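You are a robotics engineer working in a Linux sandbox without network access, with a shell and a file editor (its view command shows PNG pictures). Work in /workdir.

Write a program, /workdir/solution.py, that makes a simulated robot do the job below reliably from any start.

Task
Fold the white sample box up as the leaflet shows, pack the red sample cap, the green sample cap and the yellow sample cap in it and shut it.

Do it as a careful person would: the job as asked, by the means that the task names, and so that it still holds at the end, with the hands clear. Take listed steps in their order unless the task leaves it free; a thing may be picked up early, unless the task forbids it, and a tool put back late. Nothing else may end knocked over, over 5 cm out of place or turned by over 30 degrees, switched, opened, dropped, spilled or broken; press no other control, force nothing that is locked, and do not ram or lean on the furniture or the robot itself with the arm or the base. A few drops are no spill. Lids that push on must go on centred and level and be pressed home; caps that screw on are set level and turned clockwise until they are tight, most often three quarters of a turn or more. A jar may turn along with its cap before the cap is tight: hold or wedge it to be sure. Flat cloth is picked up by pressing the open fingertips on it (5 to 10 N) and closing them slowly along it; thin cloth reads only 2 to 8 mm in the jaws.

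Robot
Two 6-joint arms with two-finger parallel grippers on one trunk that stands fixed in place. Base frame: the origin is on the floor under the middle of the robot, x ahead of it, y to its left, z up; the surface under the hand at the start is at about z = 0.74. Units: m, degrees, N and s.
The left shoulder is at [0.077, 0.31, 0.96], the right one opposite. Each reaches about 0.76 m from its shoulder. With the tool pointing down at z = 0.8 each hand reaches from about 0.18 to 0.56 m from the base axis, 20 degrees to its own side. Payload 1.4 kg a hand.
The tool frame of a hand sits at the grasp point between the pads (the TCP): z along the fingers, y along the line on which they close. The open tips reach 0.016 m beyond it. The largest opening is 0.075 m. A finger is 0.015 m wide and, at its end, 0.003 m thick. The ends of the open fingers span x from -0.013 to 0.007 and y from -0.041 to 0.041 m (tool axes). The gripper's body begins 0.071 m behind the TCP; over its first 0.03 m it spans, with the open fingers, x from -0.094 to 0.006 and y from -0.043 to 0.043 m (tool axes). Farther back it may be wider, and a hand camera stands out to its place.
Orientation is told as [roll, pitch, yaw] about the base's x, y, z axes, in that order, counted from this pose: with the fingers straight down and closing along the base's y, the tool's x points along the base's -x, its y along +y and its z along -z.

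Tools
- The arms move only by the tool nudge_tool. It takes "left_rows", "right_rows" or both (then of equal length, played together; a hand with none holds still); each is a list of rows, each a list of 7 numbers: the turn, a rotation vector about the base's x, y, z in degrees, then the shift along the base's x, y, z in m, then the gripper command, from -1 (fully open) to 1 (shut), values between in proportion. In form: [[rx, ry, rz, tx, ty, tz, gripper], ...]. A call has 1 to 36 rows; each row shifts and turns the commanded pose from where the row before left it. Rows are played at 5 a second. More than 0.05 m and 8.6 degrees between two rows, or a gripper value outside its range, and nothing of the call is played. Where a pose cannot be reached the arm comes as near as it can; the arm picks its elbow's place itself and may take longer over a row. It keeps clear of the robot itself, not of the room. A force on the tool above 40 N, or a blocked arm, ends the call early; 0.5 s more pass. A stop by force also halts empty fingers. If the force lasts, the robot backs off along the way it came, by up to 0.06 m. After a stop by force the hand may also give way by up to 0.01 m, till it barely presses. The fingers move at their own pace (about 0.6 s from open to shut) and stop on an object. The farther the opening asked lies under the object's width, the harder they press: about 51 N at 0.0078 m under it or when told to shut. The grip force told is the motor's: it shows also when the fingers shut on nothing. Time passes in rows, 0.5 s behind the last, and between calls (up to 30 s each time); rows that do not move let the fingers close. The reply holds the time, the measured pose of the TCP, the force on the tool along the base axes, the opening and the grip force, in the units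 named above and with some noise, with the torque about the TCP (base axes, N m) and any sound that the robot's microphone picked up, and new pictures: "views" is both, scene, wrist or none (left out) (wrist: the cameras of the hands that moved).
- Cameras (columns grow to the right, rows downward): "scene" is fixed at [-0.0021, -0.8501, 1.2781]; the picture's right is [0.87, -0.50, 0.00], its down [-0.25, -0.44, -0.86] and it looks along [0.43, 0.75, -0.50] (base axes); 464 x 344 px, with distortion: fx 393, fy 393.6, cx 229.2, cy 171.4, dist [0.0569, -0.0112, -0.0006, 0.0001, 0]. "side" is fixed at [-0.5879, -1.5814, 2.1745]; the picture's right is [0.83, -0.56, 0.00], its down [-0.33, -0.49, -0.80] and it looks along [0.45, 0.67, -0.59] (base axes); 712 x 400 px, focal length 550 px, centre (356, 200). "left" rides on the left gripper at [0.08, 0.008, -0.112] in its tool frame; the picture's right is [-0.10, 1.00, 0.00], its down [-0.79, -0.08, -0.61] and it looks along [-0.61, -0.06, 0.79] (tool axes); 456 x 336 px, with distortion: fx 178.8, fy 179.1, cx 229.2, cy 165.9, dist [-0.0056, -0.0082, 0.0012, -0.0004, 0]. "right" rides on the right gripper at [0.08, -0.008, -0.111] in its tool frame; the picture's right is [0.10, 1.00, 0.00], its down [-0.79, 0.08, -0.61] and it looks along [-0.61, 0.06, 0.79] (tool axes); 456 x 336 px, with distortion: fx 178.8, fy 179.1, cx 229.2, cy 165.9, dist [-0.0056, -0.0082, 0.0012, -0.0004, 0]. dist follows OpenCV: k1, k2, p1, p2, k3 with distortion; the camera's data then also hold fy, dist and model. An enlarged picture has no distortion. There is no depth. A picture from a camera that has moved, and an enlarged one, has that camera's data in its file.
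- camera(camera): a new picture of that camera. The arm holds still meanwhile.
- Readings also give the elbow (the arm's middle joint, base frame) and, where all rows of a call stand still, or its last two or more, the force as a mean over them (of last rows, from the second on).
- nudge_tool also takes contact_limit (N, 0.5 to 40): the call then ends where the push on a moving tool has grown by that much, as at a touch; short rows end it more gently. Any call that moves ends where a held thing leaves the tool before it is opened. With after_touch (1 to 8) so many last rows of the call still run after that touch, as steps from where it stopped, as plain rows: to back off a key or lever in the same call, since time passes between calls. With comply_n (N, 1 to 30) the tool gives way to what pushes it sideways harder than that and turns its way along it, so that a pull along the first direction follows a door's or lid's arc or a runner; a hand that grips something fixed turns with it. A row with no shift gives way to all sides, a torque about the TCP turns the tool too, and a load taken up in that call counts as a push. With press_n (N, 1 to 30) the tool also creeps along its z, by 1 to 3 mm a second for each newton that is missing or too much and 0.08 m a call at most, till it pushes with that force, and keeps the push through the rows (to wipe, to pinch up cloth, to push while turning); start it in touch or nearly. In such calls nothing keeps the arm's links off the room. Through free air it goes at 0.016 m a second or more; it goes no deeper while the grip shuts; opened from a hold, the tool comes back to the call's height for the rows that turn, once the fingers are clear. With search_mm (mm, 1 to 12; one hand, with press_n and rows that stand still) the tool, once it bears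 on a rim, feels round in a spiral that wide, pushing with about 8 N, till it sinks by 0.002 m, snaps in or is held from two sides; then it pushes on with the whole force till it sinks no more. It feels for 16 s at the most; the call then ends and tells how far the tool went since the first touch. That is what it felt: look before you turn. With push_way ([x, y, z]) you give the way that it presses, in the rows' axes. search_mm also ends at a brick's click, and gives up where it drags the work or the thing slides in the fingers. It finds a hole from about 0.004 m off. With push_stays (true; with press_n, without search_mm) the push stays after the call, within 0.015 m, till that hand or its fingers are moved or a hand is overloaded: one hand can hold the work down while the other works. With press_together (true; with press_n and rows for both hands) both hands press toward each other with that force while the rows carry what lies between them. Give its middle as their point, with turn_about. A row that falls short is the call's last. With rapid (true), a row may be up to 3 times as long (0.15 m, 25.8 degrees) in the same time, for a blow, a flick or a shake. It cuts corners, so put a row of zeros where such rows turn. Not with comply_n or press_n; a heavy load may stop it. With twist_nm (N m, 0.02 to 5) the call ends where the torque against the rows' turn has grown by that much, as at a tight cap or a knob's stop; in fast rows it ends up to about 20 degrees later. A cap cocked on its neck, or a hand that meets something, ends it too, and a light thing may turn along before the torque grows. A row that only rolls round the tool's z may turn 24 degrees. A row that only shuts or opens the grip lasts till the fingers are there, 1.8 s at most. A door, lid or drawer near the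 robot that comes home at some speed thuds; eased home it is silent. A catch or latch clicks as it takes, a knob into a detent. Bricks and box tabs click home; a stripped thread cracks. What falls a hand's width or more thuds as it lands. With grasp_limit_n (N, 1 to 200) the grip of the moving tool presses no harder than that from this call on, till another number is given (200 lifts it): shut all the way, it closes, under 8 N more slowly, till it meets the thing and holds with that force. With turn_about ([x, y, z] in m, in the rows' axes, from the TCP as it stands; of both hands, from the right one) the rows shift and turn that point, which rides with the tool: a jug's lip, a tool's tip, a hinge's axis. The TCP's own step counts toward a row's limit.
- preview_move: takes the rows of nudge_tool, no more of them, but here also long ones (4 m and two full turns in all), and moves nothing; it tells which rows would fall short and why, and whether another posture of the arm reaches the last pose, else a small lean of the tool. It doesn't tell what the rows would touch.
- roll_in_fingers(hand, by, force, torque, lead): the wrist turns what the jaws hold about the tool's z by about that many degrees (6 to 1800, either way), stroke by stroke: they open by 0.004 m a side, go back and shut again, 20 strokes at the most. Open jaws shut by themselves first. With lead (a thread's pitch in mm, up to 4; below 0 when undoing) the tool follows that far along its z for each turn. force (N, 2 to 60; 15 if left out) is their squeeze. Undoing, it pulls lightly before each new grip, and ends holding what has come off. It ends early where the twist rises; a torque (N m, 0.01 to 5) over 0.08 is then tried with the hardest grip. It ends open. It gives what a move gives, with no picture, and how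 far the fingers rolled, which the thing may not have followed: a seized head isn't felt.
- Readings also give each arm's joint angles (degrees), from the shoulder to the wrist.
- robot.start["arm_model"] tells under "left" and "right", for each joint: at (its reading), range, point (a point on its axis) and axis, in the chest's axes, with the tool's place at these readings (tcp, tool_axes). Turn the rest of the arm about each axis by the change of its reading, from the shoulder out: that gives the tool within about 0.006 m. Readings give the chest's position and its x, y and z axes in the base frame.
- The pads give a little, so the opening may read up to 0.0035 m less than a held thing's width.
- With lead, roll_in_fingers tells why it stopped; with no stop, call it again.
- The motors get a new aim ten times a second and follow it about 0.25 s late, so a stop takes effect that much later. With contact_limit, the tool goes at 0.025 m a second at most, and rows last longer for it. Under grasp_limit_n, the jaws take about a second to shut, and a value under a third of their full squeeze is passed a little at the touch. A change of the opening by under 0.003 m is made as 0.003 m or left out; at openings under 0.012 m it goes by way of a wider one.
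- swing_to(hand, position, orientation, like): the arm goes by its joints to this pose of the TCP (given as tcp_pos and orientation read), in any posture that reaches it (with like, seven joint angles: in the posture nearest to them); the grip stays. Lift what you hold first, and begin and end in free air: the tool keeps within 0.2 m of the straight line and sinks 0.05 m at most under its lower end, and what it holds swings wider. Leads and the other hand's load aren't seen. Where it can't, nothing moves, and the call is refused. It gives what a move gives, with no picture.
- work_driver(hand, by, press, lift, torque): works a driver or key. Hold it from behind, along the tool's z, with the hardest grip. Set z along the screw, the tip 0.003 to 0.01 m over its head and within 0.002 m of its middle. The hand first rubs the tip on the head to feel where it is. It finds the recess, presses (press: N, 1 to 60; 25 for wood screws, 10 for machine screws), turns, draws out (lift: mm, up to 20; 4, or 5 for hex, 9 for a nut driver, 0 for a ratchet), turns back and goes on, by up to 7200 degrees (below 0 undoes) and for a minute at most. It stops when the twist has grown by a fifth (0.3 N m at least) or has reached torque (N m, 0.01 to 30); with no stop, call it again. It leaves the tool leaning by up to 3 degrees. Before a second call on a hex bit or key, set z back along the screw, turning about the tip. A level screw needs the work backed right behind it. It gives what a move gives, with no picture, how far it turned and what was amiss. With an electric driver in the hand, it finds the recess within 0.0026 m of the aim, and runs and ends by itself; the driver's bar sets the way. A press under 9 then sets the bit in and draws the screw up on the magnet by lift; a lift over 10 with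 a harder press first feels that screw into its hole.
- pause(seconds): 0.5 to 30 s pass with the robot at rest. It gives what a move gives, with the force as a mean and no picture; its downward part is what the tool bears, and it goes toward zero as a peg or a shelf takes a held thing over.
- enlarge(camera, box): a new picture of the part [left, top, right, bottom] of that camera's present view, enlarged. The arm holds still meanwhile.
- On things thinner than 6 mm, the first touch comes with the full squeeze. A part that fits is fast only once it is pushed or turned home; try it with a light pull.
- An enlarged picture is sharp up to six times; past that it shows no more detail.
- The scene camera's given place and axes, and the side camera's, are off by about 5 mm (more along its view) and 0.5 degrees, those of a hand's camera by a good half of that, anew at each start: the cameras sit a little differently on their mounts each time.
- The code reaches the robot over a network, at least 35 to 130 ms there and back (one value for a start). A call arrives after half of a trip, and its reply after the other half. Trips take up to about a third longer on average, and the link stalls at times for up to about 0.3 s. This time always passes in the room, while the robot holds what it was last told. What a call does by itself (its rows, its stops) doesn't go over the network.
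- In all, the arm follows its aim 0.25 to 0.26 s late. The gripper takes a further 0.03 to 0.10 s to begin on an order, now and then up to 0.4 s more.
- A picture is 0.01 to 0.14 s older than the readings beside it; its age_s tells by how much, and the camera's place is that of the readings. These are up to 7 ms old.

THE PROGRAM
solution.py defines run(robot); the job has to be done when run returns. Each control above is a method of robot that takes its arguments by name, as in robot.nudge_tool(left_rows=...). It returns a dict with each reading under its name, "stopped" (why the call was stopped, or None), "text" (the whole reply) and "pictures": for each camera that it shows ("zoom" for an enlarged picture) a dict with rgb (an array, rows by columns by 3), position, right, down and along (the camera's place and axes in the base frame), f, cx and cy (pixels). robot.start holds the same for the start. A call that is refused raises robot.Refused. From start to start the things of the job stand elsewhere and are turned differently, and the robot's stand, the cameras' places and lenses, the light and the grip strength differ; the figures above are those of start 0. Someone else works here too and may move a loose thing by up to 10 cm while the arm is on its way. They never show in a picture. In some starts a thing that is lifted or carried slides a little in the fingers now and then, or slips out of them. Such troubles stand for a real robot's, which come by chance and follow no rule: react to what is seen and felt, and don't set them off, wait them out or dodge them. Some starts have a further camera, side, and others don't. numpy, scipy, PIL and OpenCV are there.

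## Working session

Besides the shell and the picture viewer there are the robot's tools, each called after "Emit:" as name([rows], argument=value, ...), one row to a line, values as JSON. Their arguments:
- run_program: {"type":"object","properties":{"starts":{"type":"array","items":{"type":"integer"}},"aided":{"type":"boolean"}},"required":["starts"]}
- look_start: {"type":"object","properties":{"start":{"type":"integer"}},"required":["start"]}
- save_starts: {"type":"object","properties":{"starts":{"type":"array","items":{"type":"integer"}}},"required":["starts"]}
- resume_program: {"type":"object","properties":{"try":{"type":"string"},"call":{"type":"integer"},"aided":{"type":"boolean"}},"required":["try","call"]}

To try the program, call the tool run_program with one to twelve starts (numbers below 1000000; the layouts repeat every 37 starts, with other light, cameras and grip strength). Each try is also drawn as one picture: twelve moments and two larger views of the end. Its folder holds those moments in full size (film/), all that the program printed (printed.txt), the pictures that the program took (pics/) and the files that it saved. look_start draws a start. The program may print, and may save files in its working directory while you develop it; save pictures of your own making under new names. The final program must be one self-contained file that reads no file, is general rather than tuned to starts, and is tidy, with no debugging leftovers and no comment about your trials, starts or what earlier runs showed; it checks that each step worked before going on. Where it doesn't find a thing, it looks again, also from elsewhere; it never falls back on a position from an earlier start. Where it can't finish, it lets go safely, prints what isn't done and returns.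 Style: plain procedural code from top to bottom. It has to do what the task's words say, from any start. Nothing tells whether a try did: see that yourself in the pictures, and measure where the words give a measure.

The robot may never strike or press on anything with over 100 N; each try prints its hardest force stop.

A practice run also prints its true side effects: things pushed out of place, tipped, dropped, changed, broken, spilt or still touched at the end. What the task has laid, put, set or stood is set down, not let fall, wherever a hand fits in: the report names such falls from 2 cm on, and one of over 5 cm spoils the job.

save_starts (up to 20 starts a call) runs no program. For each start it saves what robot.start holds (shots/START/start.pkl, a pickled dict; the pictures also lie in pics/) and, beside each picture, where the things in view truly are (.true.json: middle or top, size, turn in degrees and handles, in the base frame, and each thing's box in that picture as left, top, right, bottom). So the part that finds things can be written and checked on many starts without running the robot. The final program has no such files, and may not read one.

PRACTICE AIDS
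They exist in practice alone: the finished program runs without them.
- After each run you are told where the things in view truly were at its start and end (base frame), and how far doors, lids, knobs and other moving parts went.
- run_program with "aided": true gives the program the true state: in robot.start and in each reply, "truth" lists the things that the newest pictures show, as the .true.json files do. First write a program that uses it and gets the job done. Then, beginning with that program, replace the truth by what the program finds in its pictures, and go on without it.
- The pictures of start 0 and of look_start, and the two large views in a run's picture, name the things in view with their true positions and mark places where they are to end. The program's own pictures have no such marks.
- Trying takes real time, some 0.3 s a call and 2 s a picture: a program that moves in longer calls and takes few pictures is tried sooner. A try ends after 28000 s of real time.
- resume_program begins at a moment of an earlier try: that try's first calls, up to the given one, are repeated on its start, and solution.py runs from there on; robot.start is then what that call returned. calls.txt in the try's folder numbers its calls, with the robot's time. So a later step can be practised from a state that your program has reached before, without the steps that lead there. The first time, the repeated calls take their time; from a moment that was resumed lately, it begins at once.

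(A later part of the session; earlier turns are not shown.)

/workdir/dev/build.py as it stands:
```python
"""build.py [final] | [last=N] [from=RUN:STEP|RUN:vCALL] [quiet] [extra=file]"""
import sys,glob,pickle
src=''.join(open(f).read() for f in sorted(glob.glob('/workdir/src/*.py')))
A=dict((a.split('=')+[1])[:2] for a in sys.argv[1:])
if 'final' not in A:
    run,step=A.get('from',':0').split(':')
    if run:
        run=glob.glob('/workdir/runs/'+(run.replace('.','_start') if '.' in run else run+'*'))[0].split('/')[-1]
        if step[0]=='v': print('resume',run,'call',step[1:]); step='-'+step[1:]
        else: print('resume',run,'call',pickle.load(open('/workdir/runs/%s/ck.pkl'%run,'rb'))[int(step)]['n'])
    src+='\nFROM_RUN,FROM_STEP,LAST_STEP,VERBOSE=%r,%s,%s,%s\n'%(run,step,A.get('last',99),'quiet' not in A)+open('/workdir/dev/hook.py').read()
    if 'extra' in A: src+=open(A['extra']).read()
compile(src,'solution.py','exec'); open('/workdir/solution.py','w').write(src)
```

View /workdir/pics/m.png

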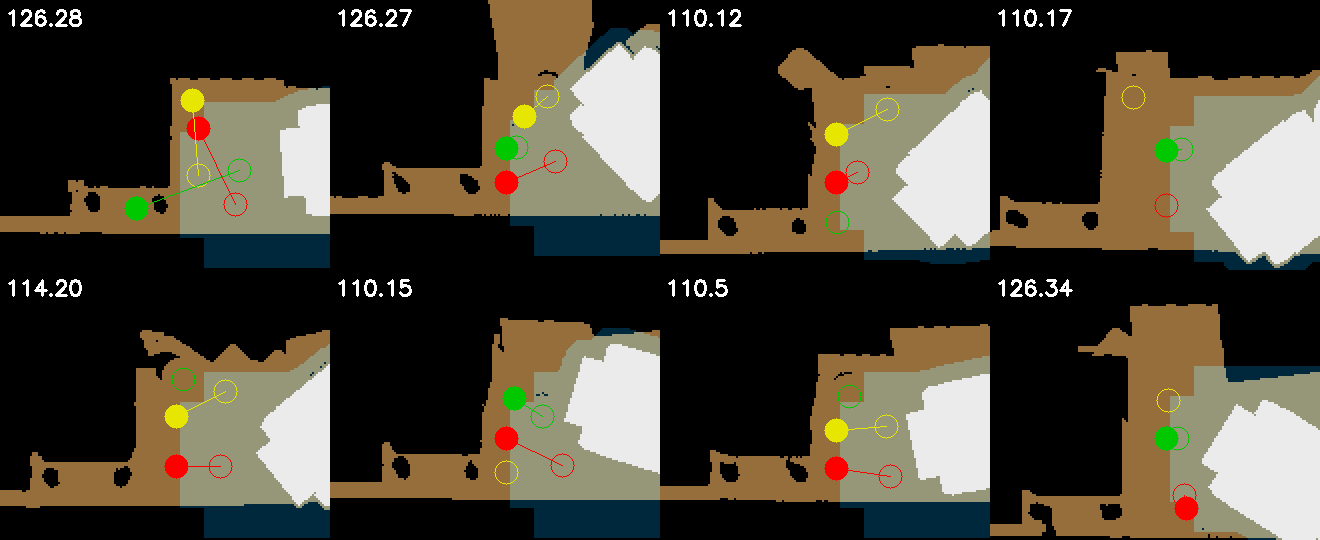

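```bash
cd /workdir; rm -rf /tmp/src_127; cp -r src /tmp/src_127; python3 dev/build.py quiet
```

```text
(no output)
```

Emit:
run_program(starts=[27,28,34,2,5,9,20,23], aided=true)

```text
start 27: the program ran to its end; ended at 1119 s after 724 calls; force stops 0; side effects: none; picture: runs/128_start27/film.png
truly, at the start (base frame, m): white sample box middle [0.545, -0.194, 0.741], turned 133.0 degrees; red sample cap middle [0.453, 0.035, 0.753], turned 128.0 degrees; white sample box inside top [0.544, -0.195, 0.743], turned 133.0 degrees; green sample cap middle [0.491, 0.138, 0.753], turned 61.0 degrees; yellow sample cap middle [0.618, 0.061, 0.753], turned -100.0 degrees; purple paste jar middle [0.385, 0.245, 0.759], turned -90.0 degrees; white sample box right back ear middle [0.383, -0.193, 0.741], turned to 0.0 degrees (shut 90.0, open 0.0); white sample box right lid wing middle [0.306, -0.279, 0.741], turned to 0.0 degrees (shut 90.0, open 0.0); white sample box right side middle [0.468, -0.113, 0.741], turned to 0.0 degrees (shut 90.0, open 0.0); white sample box back wall middle [0.459, -0.275, 0.741], turned to -0.0 degrees (shut 90.0, open 0.0); white sample box lid middle [0.378, -0.351, 0.741], turned to -0.0 degrees (shut 90.0, open 0.0); white sample box right front ear middle [0.554, -0.032, 0.741], turned to -0.0 degrees (shut 90.0, open 0.0); white paste jar middle [0.385, 0.415, 0.759], turned -90.0 degrees; white sample box lid flap middle [0.3, -0.425, 0.741], turned to 0.0 degrees (shut 90.0, open 0.0); white sample box front wall middle [0.63, -0.114, 0.741], turned to -0.0 degrees (shut 90.0, open 0.0); white sample box left back ear middle [0.537, -0.356, 0.741], turned to 0.0 degrees (shut 90.0, open 0.0)
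truly, at the end (base frame, m): white sample box middle [0.42, 0.032, 0.741], turned 178.0 degrees; red sample cap middle [0.42, -0.011, 0.756], turned 24.0 degrees; white sample box inside top [0.42, 0.031, 0.743], turned 178.0 degrees; green sample cap middle [0.455, 0.051, 0.756], turned 112.0 degrees; yellow sample cap middle [0.384, 0.055, 0.756], turned -82.0 degrees; white sample box wall top middle [0.424, 0.121, 0.793], turned to 82.8 degrees (shut 90.0, open 0.0); white sample box inner wall middle [0.424, 0.117, 0.768], turned to 96.3 degrees (shut 90.0, open 0.0); white sample box front wall middle [0.424, 0.124, 0.767], turned to 89.5 degrees (shut 90.0, open 0.0); white sample box lid flap middle [0.424, 0.113, 0.766], turned to 85.8 degrees (shut 90.0, open 0.0); white sample box lid middle [0.42, 0.025, 0.79], turned to 94.0 degrees (shut 90.0, open 0.0); white sample box right front ear middle [0.367, 0.123, 0.767], turned to 89.6 degrees (shut 90.0, open 0.0); white sample box left front ear middle [0.481, 0.118, 0.767], turned to 89.6 degrees (shut 90.0, open 0.0); white sample box right lid wing middle [0.34, 0.031, 0.77], turned to 95.7 degrees (shut 90.0, open 0.0); white sample box right side middle [0.334, 0.036, 0.767], turned to 90.2 degrees (shut 90.0, open 0.0); white sample box left lid wing middle [0.5, 0.025, 0.77], turned to 95.7 degrees (shut 90.0, open 0.0); white sample box left side middle [0.507, 0.029, 0.767], turned to 89.7 degrees (shut 90.0, open 0.0)
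truly, parts that move: white sample box right back ear turns from 90 (shut) to 0 (open) degrees: 0 at the start, -78.9 to 172 on the way, 89.9 at the end; white sample box right lid wing turns from 90 (shut) to 0 (open) degrees: 0 at the start, 0 to 172 on the way, 95.7 at the end; white sample box right side turns from 90 (shut) to 0 (open) degrees: 0 at the start, -0.1 to 161.3 on the way, 90.2 at the end; white sample box back wall turns from 90 (shut) to 0 (open) degrees: -0 at the start, -2.2 to 90.5 on the way, 87.7 at the end; white sample box lid turns from 90 (shut) to 0 (open) degrees: -0 at the start, -1.1 to 94 on the way, 94 at the end; white sample box right front ear turns from 90 (shut) to 0 (open) degrees: -0 at the start, -78.9 to 172 on the way, 89.6 at the end; white sample box lid flap turns from 90 (shut) to 0 (open) degrees: 0 at the start, 0 to 114.7 on the way, 85.8 at the end; white sample box front wall turns from 90 (shut) to 0 (open) degrees: -0 at the start, -0.4 to 90.7 on the way, 89.5 at the end
1@15 x3
The box is folded, packed and shut.
calls 724 clock 1119.5

start 28: the program ran to its end; ended at 1355 s after 829 calls; force stops 0; side effects: none; picture: runs/128_start28/film.png
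truly, at the start (base frame, m): white sample box middle [0.467, -0.303, 0.741], turned -174.0 degrees; red sample cap middle [0.346, 0.013, 0.753], turned -53.0 degrees; white sample box inside top [0.467, -0.304, 0.743], turned -174.0 degrees; green sample cap middle [0.433, 0.003, 0.753], turned 96.0 degrees; yellow sample cap middle [0.419, 0.108, 0.753], turned -60.0 degrees; white sample box right front ear middle [0.344, -0.197, 0.741], turned to -0.0 degrees (shut 90.0, open 0.0); white sample box right side middle [0.355, -0.314, 0.741], turned to 0.0 degrees (shut 90.0, open 0.0); white sample box front wall middle [0.455, -0.186, 0.741], turned to -0.0 degrees (shut 90.0, open 0.0); white sample box wall top middle [0.452, -0.157, 0.741], turned to -0.0 degrees (shut 90.0, open 0.0); white sample box inner wall middle [0.45, -0.129, 0.741], turned to 0.0 degrees (shut 90.0, open 0.0); purple paste jar middle [0.335, 0.195, 0.759], turned -90.0 degrees; white sample box right back ear middle [0.367, -0.43, 0.741], turned to 0.0 degrees (shut 90.0, open 0.0); white sample box back wall middle [0.478, -0.419, 0.741], turned to -0.0 degrees (shut 90.0, open 0.0); white sample box left front ear middle [0.567, -0.175, 0.741], turned to -0.0 degrees (shut 90.0, open 0.0); white sample box left side middle [0.578, -0.291, 0.741], turned to 0.0 degrees (shut 90.0, open 0.0); white sample box right lid wing middle [0.388, -0.544, 0.741], turned to 0.0 degrees (shut 90.0, open 0.0)
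truly, at the end (base frame, m): white sample box middle [0.392, 0.067, 0.741], turned -179.0 degrees; red sample cap middle [0.39, 0.074, 0.756], turned -100.0 degrees; white sample box inside top [0.392, 0.066, 0.743], turned -179.0 degrees; green sample cap middle [0.428, 0.12, 0.756], turned 142.0 degrees; yellow sample cap middle [0.35, 0.118, 0.756], turned 49.0 degrees; white sample box lid middle [0.392, 0.059, 0.802], turned to 86.5 degrees (shut 90.0, open 0.0); white sample box lid flap middle [0.391, 0.147, 0.791], turned to 91.0 degrees (shut 90.0, open 0.0); white sample box wall top middle [0.39, 0.156, 0.793], turned to 82.8 degrees (shut 90.0, open 0.0); white sample box right lid wing middle [0.312, 0.064, 0.783], turned to 97.0 degrees (shut 90.0, open 0.0); white sample box inner wall middle [0.391, 0.152, 0.768], turned to 96.3 degrees (shut 90.0, open 0.0); white sample box front wall middle [0.39, 0.159, 0.767], turned to 89.5 degrees (shut 90.0, open 0.0); white sample box left lid wing middle [0.47, 0.066, 0.783], turned to 100.2 degrees (shut 90.0, open 0.0); white sample box right front ear middle [0.333, 0.155, 0.767], turned to 89.6 degrees (shut 90.0, open 0.0); white sample box right side middle [0.305, 0.066, 0.767], turned to 90.1 degrees (shut 90.0, open 0.0); white sample box left front ear middle [0.448, 0.157, 0.767], turned to 89.6 degrees (shut 90.0, open 0.0); white sample box left side middle [0.478, 0.069, 0.767], turned to 90.1 degrees (shut 90.0, open 0.0)
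truly, parts that move: white sample box right front ear turns from 90 (shut) to 0 (open) degrees: -0 at the start, -78.9 to 172 on the way, 89.6 at the end; white sample box right side turns from 90 (shut) to 0 (open) degrees: 0 at the start, 0 to 161.1 on the way, 90.1 at the end; white sample box front wall turns from 90 (shut) to 0 (open) degrees: -0 at the start, -0.5 to 90.7 on the way, 89.5 at the end; white sample box wall top turns from 90 (shut) to 0 (open) degrees: -0 at the start, -0 to 97.4 on the way, 82.8 at the end; white sample box inner wall turns from 90 (shut) to 0 (open) degrees: 0 at the start, -0.1 to 110.5 on the way, 96.3 at the end; white sample box right back ear turns from 90 (shut) to 0 (open) degrees: 0 at the start, -78.9 to 172 on the way, 89.4 at the end; white sample box back wall turns from 90 (shut) to 0 (open) degrees: -0 at the start, -2 to 90.6 on the way, 87 at the end; white sample box left front ear turns from 90 (shut) to 0 (open) degrees: -0 at the start, -78.2 to 171.5 on the way, 89.6 at the end
1@15 x3
17@452 x2
#550 Trouble before a wing is up: stopped in row 7 (right hand): the arm was blocked (hand on something outside); the commanded pose is
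19@524 x2
#706 Trouble before the lid is shut: the left camera does not see the box and its folds
21@635 x3
The box is folded, packed and shut.
calls 829 clock 1354.9

start 34: the program ran to its end; ended at 1383 s after 869 calls; force stops 2, the hardest at 40 N; side effects: none; picture: runs/128_start34/film.png
truly, at the start (base frame, m): white sample box middle [0.333, -0.141, 0.741], turned 148.0 degrees; red sample cap middle [0.284, 0.113, 0.753], turned -127.0 degrees; white sample box inside top [0.332, -0.143, 0.743], turned 148.0 degrees; green sample cap middle [0.428, 0.134, 0.753], turned -1.0 degrees; yellow sample cap middle [0.525, 0.158, 0.753], turned -4.0 degrees; white sample box left side middle [0.429, -0.2, 0.741], turned to -0.0 degrees (shut 90.0, open 0.0); white sample box back wall middle [0.272, -0.241, 0.741], turned to -0.0 degrees (shut 90.0, open 0.0); white sample box left back ear middle [0.368, -0.299, 0.741], turned to 0.0 degrees (shut 90.0, open 0.0); white sample box right side middle [0.238, -0.083, 0.741], turned to 0.0 degrees (shut 90.0, open 0.0); white sample box front wall middle [0.395, -0.041, 0.741], turned to -0.0 degrees (shut 90.0, open 0.0); white sample box left front ear middle [0.49, -0.1, 0.741], turned to -0.0 degrees (shut 90.0, open 0.0); white sample box right back ear middle [0.177, -0.182, 0.741], turned to 0.0 degrees (shut 90.0, open 0.0); white sample box wall top middle [0.41, -0.017, 0.741], turned to -0.0 degrees (shut 90.0, open 0.0); white sample box right front ear middle [0.299, 0.017, 0.741], turned to -0.0 degrees (shut 90.0, open 0.0); white sample box lid middle [0.213, -0.337, 0.741], turned to -0.0 degrees (shut 90.0, open 0.0); white sample box inner wall middle [0.425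, 0.008, 0.741], turned to -0.0 degrees (shut 90.0, open 0.0)
truly, at the end (base frame, m): white sample box middle [0.401, 0.042, 0.741], turned 174.0 degrees; red sample cap middle [0.396, -0.001, 0.756], turned -180.0 degrees; white sample box inside top [0.401, 0.041, 0.743], turned 174.0 degrees; green sample cap middle [0.433, 0.072, 0.772], turned 147.0 degrees; white sample box wall top middle [0.41, 0.13, 0.793], turned to 81.7 degrees (shut 90.0, open 0.0); white sample box lid flap middle [0.409, 0.122, 0.785], turned to 90.3 degrees (shut 90.0, open 0.0); white sample box lid middle [0.4, 0.035, 0.799], turned to 88.2 degrees (shut 90.0, open 0.0); white sample box inner wall middle [0.409, 0.127, 0.768], turned to 97.4 degrees (shut 90.0, open 0.0); white sample box front wall middle [0.41, 0.134, 0.767], turned to 89.5 degrees (shut 90.0, open 0.0); white sample box right front ear middle [0.353, 0.136, 0.767], turned to 89.6 degrees (shut 90.0, open 0.0); white sample box left front ear middle [0.467, 0.125, 0.767], turned to 89.6 degrees (shut 90.0, open 0.0); white sample box right lid wing middle [0.32, 0.047, 0.78], turned to 90.8 degrees (shut 90.0, open 0.0); white sample box right side middle [0.315, 0.051, 0.767], turned to 90.2 degrees (shut 90.0, open 0.0); white sample box left lid wing middle [0.481, 0.032, 0.78], turned to 94.5 degrees (shut 90.0, open 0.0); white sample box left side middle [0.487, 0.034, 0.767], turned to 90.1 degrees (shut 90.0, open 0.0); white sample box back wall middle [0.392, -0.05, 0.767], turned to 87.2 degrees (shut 90.0, open 0.0)
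truly, parts that move: white sample box left side turns from 90 (shut) to 0 (open) degrees: -0 at the start, -0 to 160.1 on the way, 90.1 at the end; white sample box back wall turns from 90 (shut) to 0 (open) degrees: -0 at the start, -2 to 90.6 on the way, 87.2 at the end; white sample box left back ear turns from 90 (shut) to 0 (open) degrees: 0 at the start, -75.1 to 159.3 on the way, 89.4 at the end; white sample box right side turns from 90 (shut) to 0 (open) degrees: 0 at the start, 0 to 160.8 on the way, 90.2 at the end; white sample box front wall turns from 90 (shut) to 0 (open) degrees: -0 at the start, -1.1 to 90.7 on the way, 89.5 at the end; white sample box left front ear turns from 90 (shut) to 0 (open) degrees: -0 at the start, -75.1 to 170.5 on the way, 89.6 at the end; white sample box right back ear turns from 90 (shut) to 0 (open) degrees: 0 at the start, -77.8 to 172 on the way, 90.1 at the end; white sample box wall top turns from 90 (shut) to 0 (open) degrees: -0 at the start, -0 to 97.2 on the way, 81.7 at the end
1@15 x2
#89 Trouble before the card lies where it is folded: stopped in row 14 (right hand): the force on the tool passed its limit at 40 N (t
2@57 x2
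#512 Trouble before the tabs are locked: stopped in row 2 (right hand): the force on the tool passed its limit at 40 N (the readings ar
#577 Trouble before the green cap is packed: stopped in row 9 (left hand): the held thing left the tool; the commanded pose is now the 
16@566 x2
The box is folded, packed and shut.
calls 869 clock 1382.6

start 2: the program ran to its end; ended at 1078 s after 665 calls; force stops 0; side effects: none; picture: runs/128_start2/film.png
truly, at the start (base frame, m): white sample box middle [0.409, -0.18, 0.741], turned 172.0 degrees; red sample cap middle [0.278, 0.177, 0.753], turned 145.0 degrees; white sample box inside top [0.409, -0.182, 0.743], turned 172.0 degrees; green sample cap middle [0.496, 0.147, 0.753], turned 28.0 degrees; yellow sample cap middle [0.381, 0.129, 0.753], turned 1.0 degrees; white sample box right side middle [0.298, -0.164, 0.741], turned to 0.0 degrees (shut 90.0, open 0.0); white sample box right front ear middle [0.315, -0.048, 0.741], turned to -0.0 degrees (shut 90.0, open 0.0); white sample box front wall middle [0.426, -0.064, 0.741], turned to -0.0 degrees (shut 90.0, open 0.0); white sample box right back ear middle [0.282, -0.28, 0.741], turned to 0.0 degrees (shut 90.0, open 0.0); purple paste jar middle [0.235, 0.345, 0.759], turned -90.0 degrees; white sample box inner wall middle [0.434, -0.007, 0.741], turned to 0.0 degrees (shut 90.0, open 0.0); white sample box wall top middle [0.43, -0.035, 0.741], turned to -0.0 degrees (shut 90.0, open 0.0); white sample box back wall middle [0.393, -0.296, 0.741], turned to -0.0 degrees (shut 90.0, open 0.0); white sample box left side middle [0.52, -0.196, 0.741], turned to 0.0 degrees (shut 90.0, open 0.0); teal box middle [0.42, 0.43, 0.767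], turned -90.0 degrees; white sample box left front ear middle [0.537, -0.08, 0.741], turned to -0.0 degrees (shut 90.0, open 0.0)
truly, at the end (base frame, m): white sample box middle [0.401, 0.044, 0.741], turned 178.0 degrees; red sample cap middle [0.399, 0.002, 0.756], turned 116.0 degrees; white sample box inside top [0.401, 0.042, 0.743], turned 178.0 degrees; green sample cap middle [0.437, 0.063, 0.756], turned 57.0 degrees; yellow sample cap middle [0.366, 0.068, 0.756], turned 3.0 degrees; white sample box wall top middle [0.405, 0.132, 0.793], turned to 82.1 degrees (shut 90.0, open 0.0); white sample box lid flap middle [0.405, 0.124, 0.775], turned to 88.2 degrees (shut 90.0, open 0.0); white sample box lid middle [0.401, 0.037, 0.794], turned to 91.3 degrees (shut 90.0, open 0.0); white sample box inner wall middle [0.405, 0.128, 0.768], turned to 97.0 degrees (shut 90.0, open 0.0); white sample box front wall middle [0.405, 0.135, 0.767], turned to 89.5 degrees (shut 90.0, open 0.0); white sample box right front ear middle [0.348, 0.134, 0.767], turned to 89.6 degrees (shut 90.0, open 0.0); white sample box left front ear middle [0.462, 0.13, 0.767], turned to 89.6 degrees (shut 90.0, open 0.0); white sample box right lid wing middle [0.321, 0.044, 0.774], turned to 95.5 degrees (shut 90.0, open 0.0); white sample box right side middle [0.315, 0.047, 0.767], turned to 90.3 degrees (shut 90.0, open 0.0); white sample box left lid wing middle [0.481, 0.037, 0.774], turned to 95.4 degrees (shut 90.0, open 0.0); white sample box left side middle [0.488, 0.04, 0.767], turned to 90.3 degrees (shut 90.0, open 0.0)
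truly, parts that move: white sample box right side turns from 90 (shut) to 0 (open) degrees: 0 at the start, 0 to 161.4 on the way, 90.3 at the end; white sample box right front ear turns from 90 (shut) to 0 (open) degrees: -0 at the start, -78.9 to 172 on the way, 89.6 at the end; white sample box front wall turns from 90 (shut) to 0 (open) degrees: -0 at the start, -0.2 to 90.9 on the way, 89.5 at the end; white sample box right back ear turns from 90 (shut) to 0 (open) degrees: 0 at the start, -78.9 to 172 on the way, 91.1 at the end; white sample box inner wall turns from 90 (shut) to 0 (open) degrees: 0 at the start, 0 to 110.4 on the way, 97 at the end; white sample box wall top turns from 90 (shut) to 0 (open) degrees: -0 at the start, -0 to 97.9 on the way, 82.1 at the end; white sample box back wall turns from 90 (shut) to 0 (open) degrees: -0 at the start, -2 to 90.6 on the way, 87.6 at the end; white sample box left side turns from 90 (shut) to 0 (open) degrees: 0 at the start, 0 to 161.1 on the way, 90.3 at the end
1@15 x2
The box is folded, packed and shut.
calls 665 clock 1077.7

start 5: the program ran to its end; ended at 1140 s after 739 calls; force stops 0; side effects: none; picture: runs/128_start5/film.png
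truly, at the start (base frame, m): white sample box middle [0.454, -0.226, 0.741], turned -167.0 degrees; red sample cap middle [0.333, 0.023, 0.753], turned 113.0 degrees; white sample box inside top [0.454, -0.227, 0.743], turned -167.0 degrees; green sample cap middle [0.535, 0.13, 0.753], turned -151.0 degrees; yellow sample cap middle [0.464, 0.035, 0.753], turned 105.0 degrees; purple paste jar middle [0.335, 0.245, 0.759], turned -90.0 degrees; white sample box right front ear middle [0.319, -0.136, 0.741], turned to -0.0 degrees (shut 90.0, open 0.0); white sample box inner wall middle [0.415, -0.055, 0.741], turned to 0.0 degrees (shut 90.0, open 0.0); white sample box right side middle [0.344, -0.25, 0.741], turned to 0.0 degrees (shut 90.0, open 0.0); white sample box wall top middle [0.422, -0.083, 0.741], turned to -0.0 degrees (shut 90.0, open 0.0); white sample box front wall middle [0.428, -0.111, 0.741], turned to -0.0 degrees (shut 90.0, open 0.0); white sample box left front ear middle [0.537, -0.086, 0.741], turned to -0.0 degrees (shut 90.0, open 0.0); white sample box right back ear middle [0.37, -0.364, 0.741], turned to 0.0 degrees (shut 90.0, open 0.0); white paste jar middle [0.335, 0.415, 0.759], turned -90.0 degrees; white sample box back wall middle [0.48, -0.34, 0.741], turned to -0.0 degrees (shut 90.0, open 0.0); teal box middle [0.52, 0.33, 0.767], turned -90.0 degrees
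truly, at the end (base frame, m): white sample box middle [0.408, 0.012, 0.741], turned 175.0 degrees; red sample cap middle [0.4, -0.032, 0.756], turned 125.0 degrees; white sample box inside top [0.408, 0.011, 0.743], turned 175.0 degrees; green sample cap middle [0.444, 0.028, 0.756], turned -135.0 degrees; yellow sample cap middle [0.373, 0.033, 0.756], turned 124.0 degrees; white sample box lid flap middle [0.415, 0.09, 0.814], turned to 89.0 degrees (shut 90.0, open 0.0); white sample box right front ear middle [0.359, 0.105, 0.767], turned to 89.6 degrees (shut 90.0, open 0.0); purple paste jar middle [0.335, 0.245, 0.759], turned -90.0 degrees; white sample box right lid wing middle [0.327, 0.017, 0.795], turned to 92.4 degrees (shut 90.0, open 0.0); white sample box wall top middle [0.416, 0.1, 0.793], turned to 82.9 degrees (shut 90.0, open 0.0); white sample box right side middle [0.322, 0.02, 0.767], turned to 90.2 degrees (shut 90.0, open 0.0); white sample box front wall middle [0.416, 0.104, 0.767], turned to 89.5 degrees (shut 90.0, open 0.0); white sample box inner wall middle [0.416, 0.097, 0.768], turned to 96.3 degrees (shut 90.0, open 0.0); white sample box lid middle [0.407, 0.001, 0.813], turned to 79.7 degrees (shut 90.0, open 0.0); white sample box left front ear middle [0.473, 0.095, 0.767], turned to 89.6 degrees (shut 90.0, open 0.0); white sample box right back ear middle [0.343, -0.071, 0.767], turned to 89.4 degrees (shut 90.0, open 0.0)
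truly, parts that move: white sample box right front ear turns from 90 (shut) to 0 (open) degrees: -0 at the start, -77.6 to 172 on the way, 89.6 at the end; white sample box inner wall turns from 90 (shut) to 0 (open) degrees: 0 at the start, -0.3 to 110.6 on the way, 96.3 at the end; white sample box right side turns from 90 (shut) to 0 (open) degrees: 0 at the start, 0 to 160.8 on the way, 90.2 at the end; white sample box wall top turns from 90 (shut) to 0 (open) degrees: -0 at the start, -0 to 97.4 on the way, 82.9 at the end; white sample box front wall turns from 90 (shut) to 0 (open) degrees: -0 at the start, -0.7 to 90.7 on the way, 89.5 at the end; white sample box left front ear turns from 90 (shut) to 0 (open) degrees: -0 at the start, -76.1 to 170.6 on the way, 89.6 at the end; white sample box right back ear turns from 90 (shut) to 0 (open) degrees: 0 at the start, -77.6 to 172 on the way, 89.4 at the end; white sample box back wall turns from 90 (shut) to 0 (open) degrees: -0 at the start, -2.3 to 90.6 on the way, 86.2 at the end
1@15 x2
#679 Trouble before the lid is shut: the left hand is held up
#699 Trouble before the lid is shut: the left hand is held up
#719 Trouble before the lid is shut: the left hand is held up
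21@615 x4
#735 The job is not finished: could not see to it that the lid is shut
calls 739 clock 1140.1

start 9: the program ran to its end; ended at 959 s after 624 calls; force stops 0; side effects: none; picture: runs/128_start9/film.png
truly, at the start (base frame, m): white sample box middle [0.493, -0.125, 0.741], turned -146.0 degrees; red sample cap middle [0.397, 0.161, 0.753], turned -136.0 degrees; white sample box inside top [0.494, -0.126, 0.743], turned -146.0 degrees; green sample cap middle [0.533, 0.175, 0.753], turned 26.0 degrees; yellow sample cap middle [0.643, 0.245, 0.753], turned -93.0 degrees; white sample box right front ear middle [0.335, -0.089, 0.741], turned to -0.0 degrees (shut 90.0, open 0.0); white sample box right side middle [0.4, -0.187, 0.741], turned to 0.0 degrees (shut 90.0, open 0.0); white sample box front wall middle [0.428, -0.027, 0.741], turned to -0.0 degrees (shut 90.0, open 0.0); white sample box wall top middle [0.412, -0.003, 0.741], turned to -0.0 degrees (shut 90.0, open 0.0); white sample box inner wall middle [0.397, 0.021, 0.741], turned to 0.0 degrees (shut 90.0, open 0.0); white sample box right back ear middle [0.465, -0.284, 0.741], turned to 0.0 degrees (shut 90.0, open 0.0); purple paste jar middle [0.385, 0.345, 0.759], turned -90.0 degrees; white sample box back wall middle [0.558, -0.222, 0.741], turned to -0.0 degrees (shut 90.0, open 0.0); white sample box left front ear middle [0.521, 0.035, 0.741], turned to -0.0 degrees (shut 90.0, open 0.0); white sample box left side middle [0.587, -0.062, 0.741], turned to 0.0 degrees (shut 90.0, open 0.0); white sample box right lid wing middle [0.537, -0.375, 0.741], turned to 0.0 degrees (shut 90.0, open 0.0)
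truly, at the end (base frame, m): white sample box middle [0.423, 0.042, 0.741], turned 179.0 degrees; red sample cap middle [0.422, -0.001, 0.756], turned 151.0 degrees; white sample box inside top [0.423, 0.04, 0.743], turned 179.0 degrees; green sample cap middle [0.456, 0.06, 0.756], turned 53.0 degrees; yellow sample cap middle [0.386, 0.063, 0.756], turned -90.0 degrees; white sample box wall top middle [0.424, 0.13, 0.793], turned to 83.7 degrees (shut 90.0, open 0.0); white sample box lid flap middle [0.424, 0.122, 0.775], turned to 88.1 degrees (shut 90.0, open 0.0); white sample box inner wall middle [0.424, 0.127, 0.768], turned to 95.4 degrees (shut 90.0, open 0.0); white sample box front wall middle [0.424, 0.134, 0.767], turned to 89.5 degrees (shut 90.0, open 0.0); white sample box lid middle [0.423, 0.035, 0.794], turned to 91.4 degrees (shut 90.0, open 0.0); white sample box left front ear middle [0.481, 0.13, 0.767], turned to 89.6 degrees (shut 90.0, open 0.0); white sample box right lid wing middle [0.343, 0.039, 0.774], turned to 95.1 degrees (shut 90.0, open 0.0); white sample box right side middle [0.337, 0.043, 0.767], turned to 90.3 degrees (shut 90.0, open 0.0); white sample box left lid wing middle [0.503, 0.038, 0.774], turned to 95.5 degrees (shut 90.0, open 0.0); white sample box left side middle [0.51, 0.041, 0.767], turned to 89.4 degrees (shut 90.0, open 0.0); white sample box back wall middle [0.422, -0.051, 0.767], turned to 87.5 degrees (shut 90.0, open 0.0)
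truly, parts that move: white sample box right front ear turns from 90 (shut) to 0 (open) degrees: -0 at the start, -78.7 to 172 on the way, 89.6 at the end; white sample box right side turns from 90 (shut) to 0 (open) degrees: 0 at the start, 0 to 161.1 on the way, 90.3 at the end; white sample box front wall turns from 90 (shut) to 0 (open) degrees: -0 at the start, -0.2 to 90.6 on the way, 89.5 at the end; white sample box wall top turns from 90 (shut) to 0 (open) degrees: -0 at the start, -0 to 97.9 on the way, 83.7 at the end; white sample box inner wall turns from 90 (shut) to 0 (open) degrees: 0 at the start, -0.1 to 109.1 on the way, 95.4 at the end; white sample box right back ear turns from 90 (shut) to 0 (open) degrees: 0 at the start, -78.6 to 172 on the way, 90.5 at the end; white sample box back wall turns from 90 (shut) to 0 (open) degrees: -0 at the start, -2.2 to 90.5 on the way, 87.5 at the end; white sample box left front ear turns from 90 (shut) to 0 (open) degrees: -0 at the start, -75.1 to 168.8 on the way, 89.6 at the end
The box is folded, packed and shut.
calls 624 clock 958.9

start 20: the program ran to its end; ended at 1120 s after 690 calls; force stops 0; side effects: none; picture: runs/128_start20/film.png
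truly, at the start (base frame, m): white sample box middle [0.46, -0.249, 0.741], turned -141.0 degrees; red sample cap middle [0.368, 0.049, 0.753], turned 155.0 degrees; white sample box inside top [0.461, -0.25, 0.743], turned -141.0 degrees; green sample cap middle [0.586, 0.139, 0.753], turned 54.0 degrees; yellow sample cap middle [0.554, 0.035, 0.753], turned 117.0 degrees; white sample box right side middle [0.372, -0.319, 0.741], turned to 0.0 degrees (shut 90.0, open 0.0); white sample box right front ear middle [0.299, -0.227, 0.741], turned to -0.0 degrees (shut 90.0, open 0.0); white sample box front wall middle [0.386, -0.158, 0.741], turned to -0.0 degrees (shut 90.0, open 0.0); white sample box wall top middle [0.368, -0.135, 0.741], turned to -0.0 degrees (shut 90.0, open 0.0); white paste jar middle [0.335, 0.465, 0.759], turned -90.0 degrees; white sample box inner wall middle [0.351, -0.113, 0.741], turned to 0.0 degrees (shut 90.0, open 0.0); purple paste jar middle [0.335, 0.295, 0.759], turned -90.0 degrees; white sample box right back ear middle [0.445, -0.41, 0.741], turned to 0.0 degrees (shut 90.0, open 0.0); white sample box back wall middle [0.533, -0.341, 0.741], turned to -0.0 degrees (shut 90.0, open 0.0); white sample box left side middle [0.547, -0.179, 0.741], turned to 0.0 degrees (shut 90.0, open 0.0); white sample box left front ear middle [0.474, -0.087, 0.741], turned to -0.0 degrees (shut 90.0, open 0.0)
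truly, at the end (base frame, m): white sample box middle [0.399, 0.037, 0.741], turned 178.0 degrees; red sample cap middle [0.395, -0.005, 0.756], turned 95.0 degrees; white sample box inside top [0.399, 0.036, 0.743], turned 178.0 degrees; green sample cap middle [0.434, 0.056, 0.756], turned 79.0 degrees; yellow sample cap middle [0.365, 0.061, 0.756], turned 118.0 degrees; white sample box wall top middle [0.403, 0.126, 0.793], turned to 83.4 degrees (shut 90.0, open 0.0); white sample box lid flap middle [0.402, 0.118, 0.769], turned to 86.7 degrees (shut 90.0, open 0.0); white sample box inner wall middle [0.403, 0.122, 0.768], turned to 95.8 degrees (shut 90.0, open 0.0); white sample box lid middle [0.399, 0.03, 0.791], turned to 93.0 degrees (shut 90.0, open 0.0); white sample box front wall middle [0.403, 0.129, 0.767], turned to 89.5 degrees (shut 90.0, open 0.0); white sample box right front ear middle [0.346, 0.128, 0.767], turned to 89.6 degrees (shut 90.0, open 0.0); white sample box left front ear middle [0.46, 0.123, 0.767], turned to 89.6 degrees (shut 90.0, open 0.0); white sample box right lid wing middle [0.319, 0.037, 0.771], turned to 95.8 degrees (shut 90.0, open 0.0); white sample box right side middle [0.313, 0.041, 0.767], turned to 90.4 degrees (shut 90.0, open 0.0); white sample box left lid wing middle [0.479, 0.03, 0.771], turned to 95.7 degrees (shut 90.0, open 0.0); white sample box left side middle [0.485, 0.034, 0.767], turned to 90.2 degrees (shut 90.0, open 0.0)
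truly, parts that move: white sample box right side turns from 90 (shut) to 0 (open) degrees: 0 at the start, 0 to 161.1 on the way, 90.4 at the end; white sample box right front ear turns from 90 (shut) to 0 (open) degrees: -0 at the start, -78.9 to 172 on the way, 89.6 at the end; white sample box front wall turns from 90 (shut) to 0 (open) degrees: -0 at the start, -1.3 to 90.7 on the way, 89.5 at the end; white sample box wall top turns from 90 (shut) to 0 (open) degrees: -0 at the start, -0 to 97.6 on the way, 83.4 at the end; white sample box inner wall turns from 90 (shut) to 0 (open) degrees: 0 at the start, -0.1 to 107 on the way, 95.8 at the end; white sample box right back ear turns from 90 (shut) to 0 (open) degrees: 0 at the start, -78.8 to 172 on the way, 90.8 at the end; white sample box back wall turns from 90 (shut) to 0 (open) degrees: -0 at the start, -2.1 to 90.5 on the way, 87.7 at the end; white sample box left side turns from 90 (shut) to 0 (open) degrees: 0 at the start, 0 to 161.1 on the way, 90.2 at the end
1@15 x2
The box is folded, packed and shut.
calls 690 clock 1119.9

start 23: the program ran to its end; ended at 1140 s after 729 calls; force stops 1, the hardest at 40 N; side effects: none; picture: runs/128_start23/film.png
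truly, at the start (base frame, m): white sample box middle [0.497, -0.176, 0.741], turned 153.0 degrees; red sample cap middle [0.403, 0.202, 0.753], turned -170.0 degrees; white sample box inside top [0.497, -0.177, 0.743], turned 153.0 degrees; green sample cap middle [0.451, 0.106, 0.753], turned 23.0 degrees; yellow sample cap middle [0.601, 0.068, 0.753], turned 79.0 degrees; white sample box right back ear middle [0.344, -0.228, 0.741], turned to 0.0 degrees (shut 90.0, open 0.0); white sample box right side middle [0.398, -0.124, 0.741], turned to 0.0 degrees (shut 90.0, open 0.0); white paste jar middle [0.385, 0.465, 0.759], turned -90.0 degrees; white sample box right lid wing middle [0.3, -0.335, 0.741], turned to 0.0 degrees (shut 90.0, open 0.0); white sample box back wall middle [0.443, -0.28, 0.741], turned to -0.0 degrees (shut 90.0, open 0.0); purple paste jar middle [0.385, 0.295, 0.759], turned -90.0 degrees; white sample box right front ear middle [0.452, -0.02, 0.741], turned to -0.0 degrees (shut 90.0, open 0.0); white sample box lid middle [0.392, -0.379, 0.741], turned to 0.0 degrees (shut 90.0, open 0.0); white sample box front wall middle [0.551, -0.072, 0.741], turned to -0.0 degrees (shut 90.0, open 0.0); white sample box wall top middle [0.565, -0.046, 0.741], turned to -0.0 degrees (shut 90.0, open 0.0); white sample box left back ear middle [0.543, -0.331, 0.741], turned to 0.0 degrees (shut 90.0, open 0.0)
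truly, at the end (base frame, m): white sample box middle [0.419, 0.032, 0.741], turned 177.0 degrees; red sample cap middle [0.418, -0.008, 0.756], turned 128.0 degrees; white sample box inside top [0.419, 0.031, 0.743], turned 177.0 degrees; green sample cap middle [0.454, 0.052, 0.756], turned 49.0 degrees; yellow sample cap middle [0.385, 0.054, 0.756], turned -163.0 degrees; white sample box wall top middle [0.424, 0.121, 0.793], turned to 81.3 degrees (shut 90.0, open 0.0); white sample box lid flap middle [0.423, 0.112, 0.77], turned to 87.0 degrees (shut 90.0, open 0.0); white sample box inner wall middle [0.424, 0.117, 0.768], turned to 97.8 degrees (shut 90.0, open 0.0); white sample box front wall middle [0.424, 0.124, 0.767], turned to 89.5 degrees (shut 90.0, open 0.0); white sample box lid middle [0.419, 0.025, 0.792], turned to 92.8 degrees (shut 90.0, open 0.0); white sample box right front ear middle [0.367, 0.123, 0.766], turned to 89.6 degrees (shut 90.0, open 0.0); white sample box left front ear middle [0.481, 0.118, 0.767], turned to 89.6 degrees (shut 90.0, open 0.0); white sample box right lid wing middle [0.339, 0.032, 0.772], turned to 93.5 degrees (shut 90.0, open 0.0); white sample box right side middle [0.334, 0.037, 0.767], turned to 91.4 degrees (shut 90.0, open 0.0); white sample box left lid wing middle [0.497, 0.025, 0.772], turned to 100.6 degrees (shut 90.0, open 0.0); white sample box left side middle [0.506, 0.028, 0.767], turned to 90.1 degrees (shut 90.0, open 0.0)
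truly, parts that move: white sample box right back ear turns from 90 (shut) to 0 (open) degrees: 0 at the start, -78 to 172 on the way, 91 at the end; white sample box right side turns from 90 (shut) to 0 (open) degrees: 0 at the start, -0.1 to 160.9 on the way, 91.4 at the end; white sample box right lid wing turns from 90 (shut) to 0 (open) degrees: 0 at the start, -0.1 to 168.5 on the way, 93.5 at the end; white sample box back wall turns from 90 (shut) to 0 (open) degrees: -0 at the start, -2 to 90.5 on the way, 87.6 at the end; white sample box right front ear turns from 90 (shut) to 0 (open) degrees: -0 at the start, -78 to 172 on the way, 89.6 at the end; white sample box lid turns from 90 (shut) to 0 (open) degrees: 0 at the start, -1.1 to 92.8 on the way, 92.8 at the end; white sample box front wall turns from 90 (shut) to 0 (open) degrees: -0 at the start, -0.9 to 90.7 on the way, 89.5 at the end; white sample box wall top turns from 90 (shut) to 0 (open) degrees: -0 at the start, -0 to 97.5 on the way, 81.3 at the end
1@15 x2
#410 Trouble before the tabs are locked: stopped in row 2 (right hand): the force on the tool passed its limit at 40 N (the readings ar
#419 Trouble before the tabs are locked: the right hand is held up
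#582 Trouble before a wing is up: stopped in row 7 (right hand): the arm was blocked (hand on something outside); the commanded pose is
19@556 x2
The box is folded, packed and shut.
calls 729 clock 1139.8
```

```bash
cd /workdir; cat dev/lg.sh; W=230 dev/lg.sh 128.5 615 700 | cut -c1-230
```

```text
#!/bin/bash
# lg.sh RUN[.START] from to [grep]: log lines between two call numbers
r=${1/./_start}; [[ $1 == *.* ]] || r="$r*"
awk -v a=$2 -v b=$3 '{ if (match($0,/#[0-9]+/)) n=substr($0,RSTART+1,RLENGTH-1)+0; if (n>=a && n<=b) print }' /workdir/runs/$r/log.txt | grep -E "${4:-.}" | sed -E 's/  */ /g; s/\. / /g; s/\.\]/]/g; s/\[ /[/g; s/-0([] ])/0\1/g; s/[a-z_]+\/([a-z_]+\/[a-z_]+\/[a-z_]+)/\1/; s/hand out of reach, approached as far as the a?//' | cut -c1-${W:-150}
#615 SEE r inspect/look/glance ok 191/0.89 box 387,24,179 (393,26,179) rs=90 ls=90 rfe=90 rbe=93 lfe=90 lbe=86 fw=90 wt=82 iw=97 lf=61(58) rlw=94 llw=92
#615 CAPS
20@576 the flap is up x1: box 387,24,179 (393,26,179) rs=90 ls=90 rfe=90 rbe=93 lfe=90 lbe=86 fw=90 wt=82 iw=97 lf=61(58) rlw=94 llw=92
==== step 21 call 615 the lid is shut
 #616 shut_lid/steady_tray/release l [6 191 80] w0 F[0 0 0]
 #617 shut_lid/steady_tray/travel l [3 -60 102] w0 F[-1 -1 0]
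#619 SEE l steady_tray/look/glance ok 167/0.95 box 387,26,179 (393,26,179) rs=90 ls=90 rfe=90 rbe=93 lfe=90 lbe=86 fw=90 wt=82 iw=97 lf=61(58) rlw=94 llw=92
#619 CAPS red [383 -18][389 -15] green [422 44][428 46] yellow [352 44][358 46]
 #620 shut_lid/steady_tray/settle l [1 -59 65] w0 F[1 0 0]
 lag l [-1.3 -3.5 2.7] aim [0 -85 65]
 #621 shut_lid/steady_tray/settle l [1 -63 67] w0 F[0 1 1]
 lag l [-1.2 -0.2 0.7] aim [0 -85 65]
 #622 shut_lid/steady_tray l [1 -66 55] w0 F[1 0 1]
 #623 shut_lid/steady_tray l [2 -66 53] w0 F[0 0 10]
 #624 shut_lid/lift_lid/travel r [-1 328 80] w35 F[0 1 0]
#626 SEE r lift_lid/look/glance ok 361/0.80 box 386,23,179 (393,26,179) rs=90 ls=90 rfe=90 rbe=93 lfe=90 lbe=86 fw=90 wt=82 iw=97 lf=60 rlw=94 llw=92
#626 CAPS red [383 -15][389 -15] green [423 47][428 46] yellow [353 45][358 46]
 #627 shut_lid/lift_lid/settle r [0 344 54] w35 F[2 -1 0]
 lag r [0 1.4 -1 ] aim [0 345 53]
 #628 shut_lid/lift_lid r [-2 330 24] w35 F[0 1 -1]
 #629 shut_lid/lift_lid r [-1 326 25] w2 F[0 -1 1]
 #630 shut_lid/lift_lid r [3 223 202] w3 F[-1 1 0]
 #631 shut_lid/lift_lid r [-2 304 109] w3 F[0 -2 0]
 #632 shut_lid/lift_lid r [-1 304 109] w40 F[1 -1 -1]
 #633 shut_lid/lift_lid r [1 310 150] w40 F[1 0 0]
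#635 SEE r lift_lid/inspect/look/glance ok 345/0.86 box 386,23,178 (393,26,178) rs=90 ls=90 rfe=90 rbe=93 lfe=90 lbe=86 fw=90 wt=82 iw=97 bw=11 l=-1 lf=59(55) rlw=93 llw=92
#635 CAPS red [383 -14][388 -16] green [422 47][428 45] yellow [351 45][357 46]
 #636 shut_lid/swing_lid/travel r [-1 360 75] w0 F[-1 0 0]
 #637 shut_lid/swing_lid/settle r [-1 335 10] w0 F[1 0 -1]
 lag r [1 0.8 -3.2] aim [0 336 6]
 #638 shut_lid/swing_lid/settle r [0 335 6] w0 F[1 0 1]
 lag r [-0.4 0.8 1 ] aim [0 336 6]
 #639 shut_lid/swing_lid r [1 297 3] w0 F[0 -1 -1]
 #640 shut_lid/swing_lid/trace r [-1 271 54] w0 F[-1 1 0]
 lag r [0.6 -2.8 3.6] aim [0 268 58]
 #641 shut_lid/swing_lid/trace r [1 227 118] w0 F[0 1 0]
 lag r [-1.3 -0.3 2.5] aim [0 226 120]
 #642 shut_lid/swing_lid/trace r [2 183 154] w10 F[1 0 -2]
 lag r [-1.9 0.1 0 ] aim [0 179 158]
 #643 shut_lid/swing_lid/trace r [0 130 146] w30 F[0 1 0]
 lag r [-0.2 2.7 -5.8] aim [0 120 148]
 #644 shut_lid/swing_lid/trace r [0 100 116] w47 F[1 1 1]
 lag r [-0.1 2.6 -2.5] aim [0 82 124]
 #645 shut_lid/swing_lid/trace r [-1 101 84] w54 F[1 4 3]
 lag r [1.6 -5.1 1.6] aim [0 71 96]
 #646 shut_lid/swing_lid/trace r [-1 94 75] w54 F[1 2 2]
 lag r [0.9 -7.1 4.8] aim [0 62 90]
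 #647 shut_lid/swing_lid/trace r [-1 85 68] w54 F[0 3 3]
 lag r [0.8 -5.2 4.8] aim [0 55 83]
 #648 shut_lid/swing_lid/trace r [-1 79 61] w54 F[-2 3 1]
 lag r [1 -4 5.3] aim [0 50 77]
 #649 shut_lid/swing_lid r [-2 80 59] w54 F[-1 0 3]
 #650 shut_lid/tuck l [3 -140 73] w0 F[-1 0 0]
 #651 shut_lid/tuck/travel l [3 -198 205] w75 F[1 0 0]
 #652 shut_lid/tuck l [1 -28 202] w75 F[1 -1 -1]
 #653 shut_lid/tuck/settle l [2 -28 163] w75 F[-1 0 0]
 lag l [-1.6 -2.3 6 ] aim [0 7 164]
 #654 shut_lid/tuck/settle l [0 -29 169] w75 F[0 0 1]
 lag l [-0.6 -1.5 0.6] aim [0 7 164]
 #655 shut_lid/tuck l [2 -66 109] w75 F[-1 0 1]
 #656 shut_lid/tuck r [0 109 47] w0 F[0 1 1]
 #657 shut_lid/tuck/settle r [1 104 46] w0 F[0 -1 0]
 lag r [-1 0 -1.7] aim [0 104 44]
 #658 shut_lid/tuck l [1 -62 109] w75 F[0 0 0] r [0 90 48] w0 F[1 0 0]
 #659 shut_lid/tuck l [1 -50 103] w66 F[1 -1 0] r [0 87 49] w0 F[0 1 0]
 #660 shut_lid/tuck l [1 -40 97] w63 F[1 -6 3] r [-2 86 50] w0 F[1 5 0]
 #661 shut_lid/tuck l [1 -44 83] w63 F[0 -4 3] r [-2 86 50] w0 F[0 6 0]
 #662 shut_lid/tuck l [2 -45 70] w63 F[1 -5 3] r [-2 87 49] w0 F[-1 6 0]
 #663 shut_lid/tuck l [2 -47 72] w63 F[0 -1 1] r [-2 88 48] w0 F[-1 1 0]
 #664 shut_lid/tuck l [0 -57 75] w75 F[1 0 1] r [0 89 46] w0 F[-1 0 0]
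 #665 shut_lid/tuck l [-1 -59 79] w75 F[1 1 1] r [0 90 46] w0 F[0 0 0]
 #666 shut_lid/tuck l [-1 -58 81] w75 F[1 0 4] r [0 91 46] w0 F[0 0 0]
 #667 shut_lid/tuck l [0 -58 81] w75 F[1 0 11] r [-1 93 45] w0 F[0 0 0]
 #668 shut_lid/tuck r [1 163 62] w0 F[0 0 0]
 #670 shut_lid/tuck l [-1 -59 83] w75 F[1 0 2]
 #671 shut_lid/tuck l [-1 -176 157] w75 F[-1 1 0]
 #672 see_lid/park/travel r [96 403 200] w75 F[1 0 -1]
 #673 shut_lid/see_lid/travel l [15 -87 162] w75 F[1 0 0]
#675 CAPS
#675 SEE l shut_lid/see_lid ok 247/0.86 box 386,36,178 (394,37,178) rs=90 ls=90 rfe=90 rbe=93 lfe=90 lbe=86 fw=90 wt=82 iw=97 bw=85 l=81 lf=88 rlw=93 llw=92
 #676 shut_lid/steady_tray/travel l [2 -59 106] w0 F[0 0 0]
#678 SEE l steady_tray/look/glance ok 234/0.92 box 386,36,178 (394,37,178) rs=90 ls=90 rfe=90 rbe=93 lfe=90 lbe=86 fw=90 wt=82 iw=97 bw=85 l=81 lf=88 rlw=93 llw=92
#678 CAPS
 #679 shut_lid/steady_tray/settle l [-5 -50 95] w0 F[2 -1 9]
 lag l [5 -13.5 -25.1] aim [0 -85 65]
#679 Trouble before the lid is shut: the left hand is held up
 #680 recover/back_off l [-4 -45 97] w0 F[0 -1 1]
 #681 recover/back_off l [1 -46 113] w0 F[1 0 0]
 #682 recover/back_off r [91 417 201] w75 F[1 0 0]
 #683 recover/back_off r [91 417 201] w75 F[1 0 0]
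 #684 recover/overlook/travel l [129 -285 202] w75 F[0 0 0]
 #687 recover/overlook/travel r [111 119 209] w75 F[0 1 0]
 #690 recover/overlook/travel r [102 419 206] w75 F[0 0 0]
 #693 recover/overlook/travel l [124 -143 203] w75 F[1 0 0]
#686 SEE l recover/find_box ok 272/0.93 box 392,28,177 (399,29,177) rs=90 ls=90 rfe=90 rbe=93 lfe=90 lbe=86 fw=90 wt=82 iw=97 bw=85 l=81 lf=88 rlw=93 llw=92
#689 SEE r recover/find_box ok 249/0.93 box 391,27,177 (399,29,177) rs=90 ls=90 rfe=90 rbe=93(89) lfe=90 lbe=86(89) fw=90 wt=82 iw=97 bw=84 l=81 lf=88 rlw=93 llw=92
#692 SEE r recover/find_box ok 242/0.97 box 391,27,177 (399,29,177) rs=90 ls=90 rfe=90 rbe=93 lfe=90 lbe=85 fw=90 wt=82 iw=97 bw=85 l=81 lf=88 rlw=93 llw=92
#695 SEE l recover/find_box ok 301/0.93 box 391,27,177 (399,29,177) rs=90 ls=90 rfe=90 rbe=93 lfe=90 lbe=85 fw=90 wt=82 iw=97 bw=85 l=81 lf=88 rlw=93 llw=92
#695 CAPS
 #696 shut_lid/steady_tray/travel l [4 -58 106] w0 F[0 0 0]
#698 SEE l steady_tray/look/glance ok 229/0.91 box 391,28,177 (399,29,177) rs=90 ls=90 rfe=90 rbe=93 lfe=90 lbe=85 fw=90 wt=82 iw=97 bw=84 l=81 lf=88 rlw=93 llw=92
#698 CAPS
 #699 shut_lid/steady_tray/settle l [-3 -49 95] w0 F[3 -2 9]
 lag l [3 -14.2 -25.2] aim [0 -85 65]
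#699 Trouble before the lid is shut: the left hand is held up
 #700 recover/back_off l [-2 -44 98] w0 F[0 -1 1]
```

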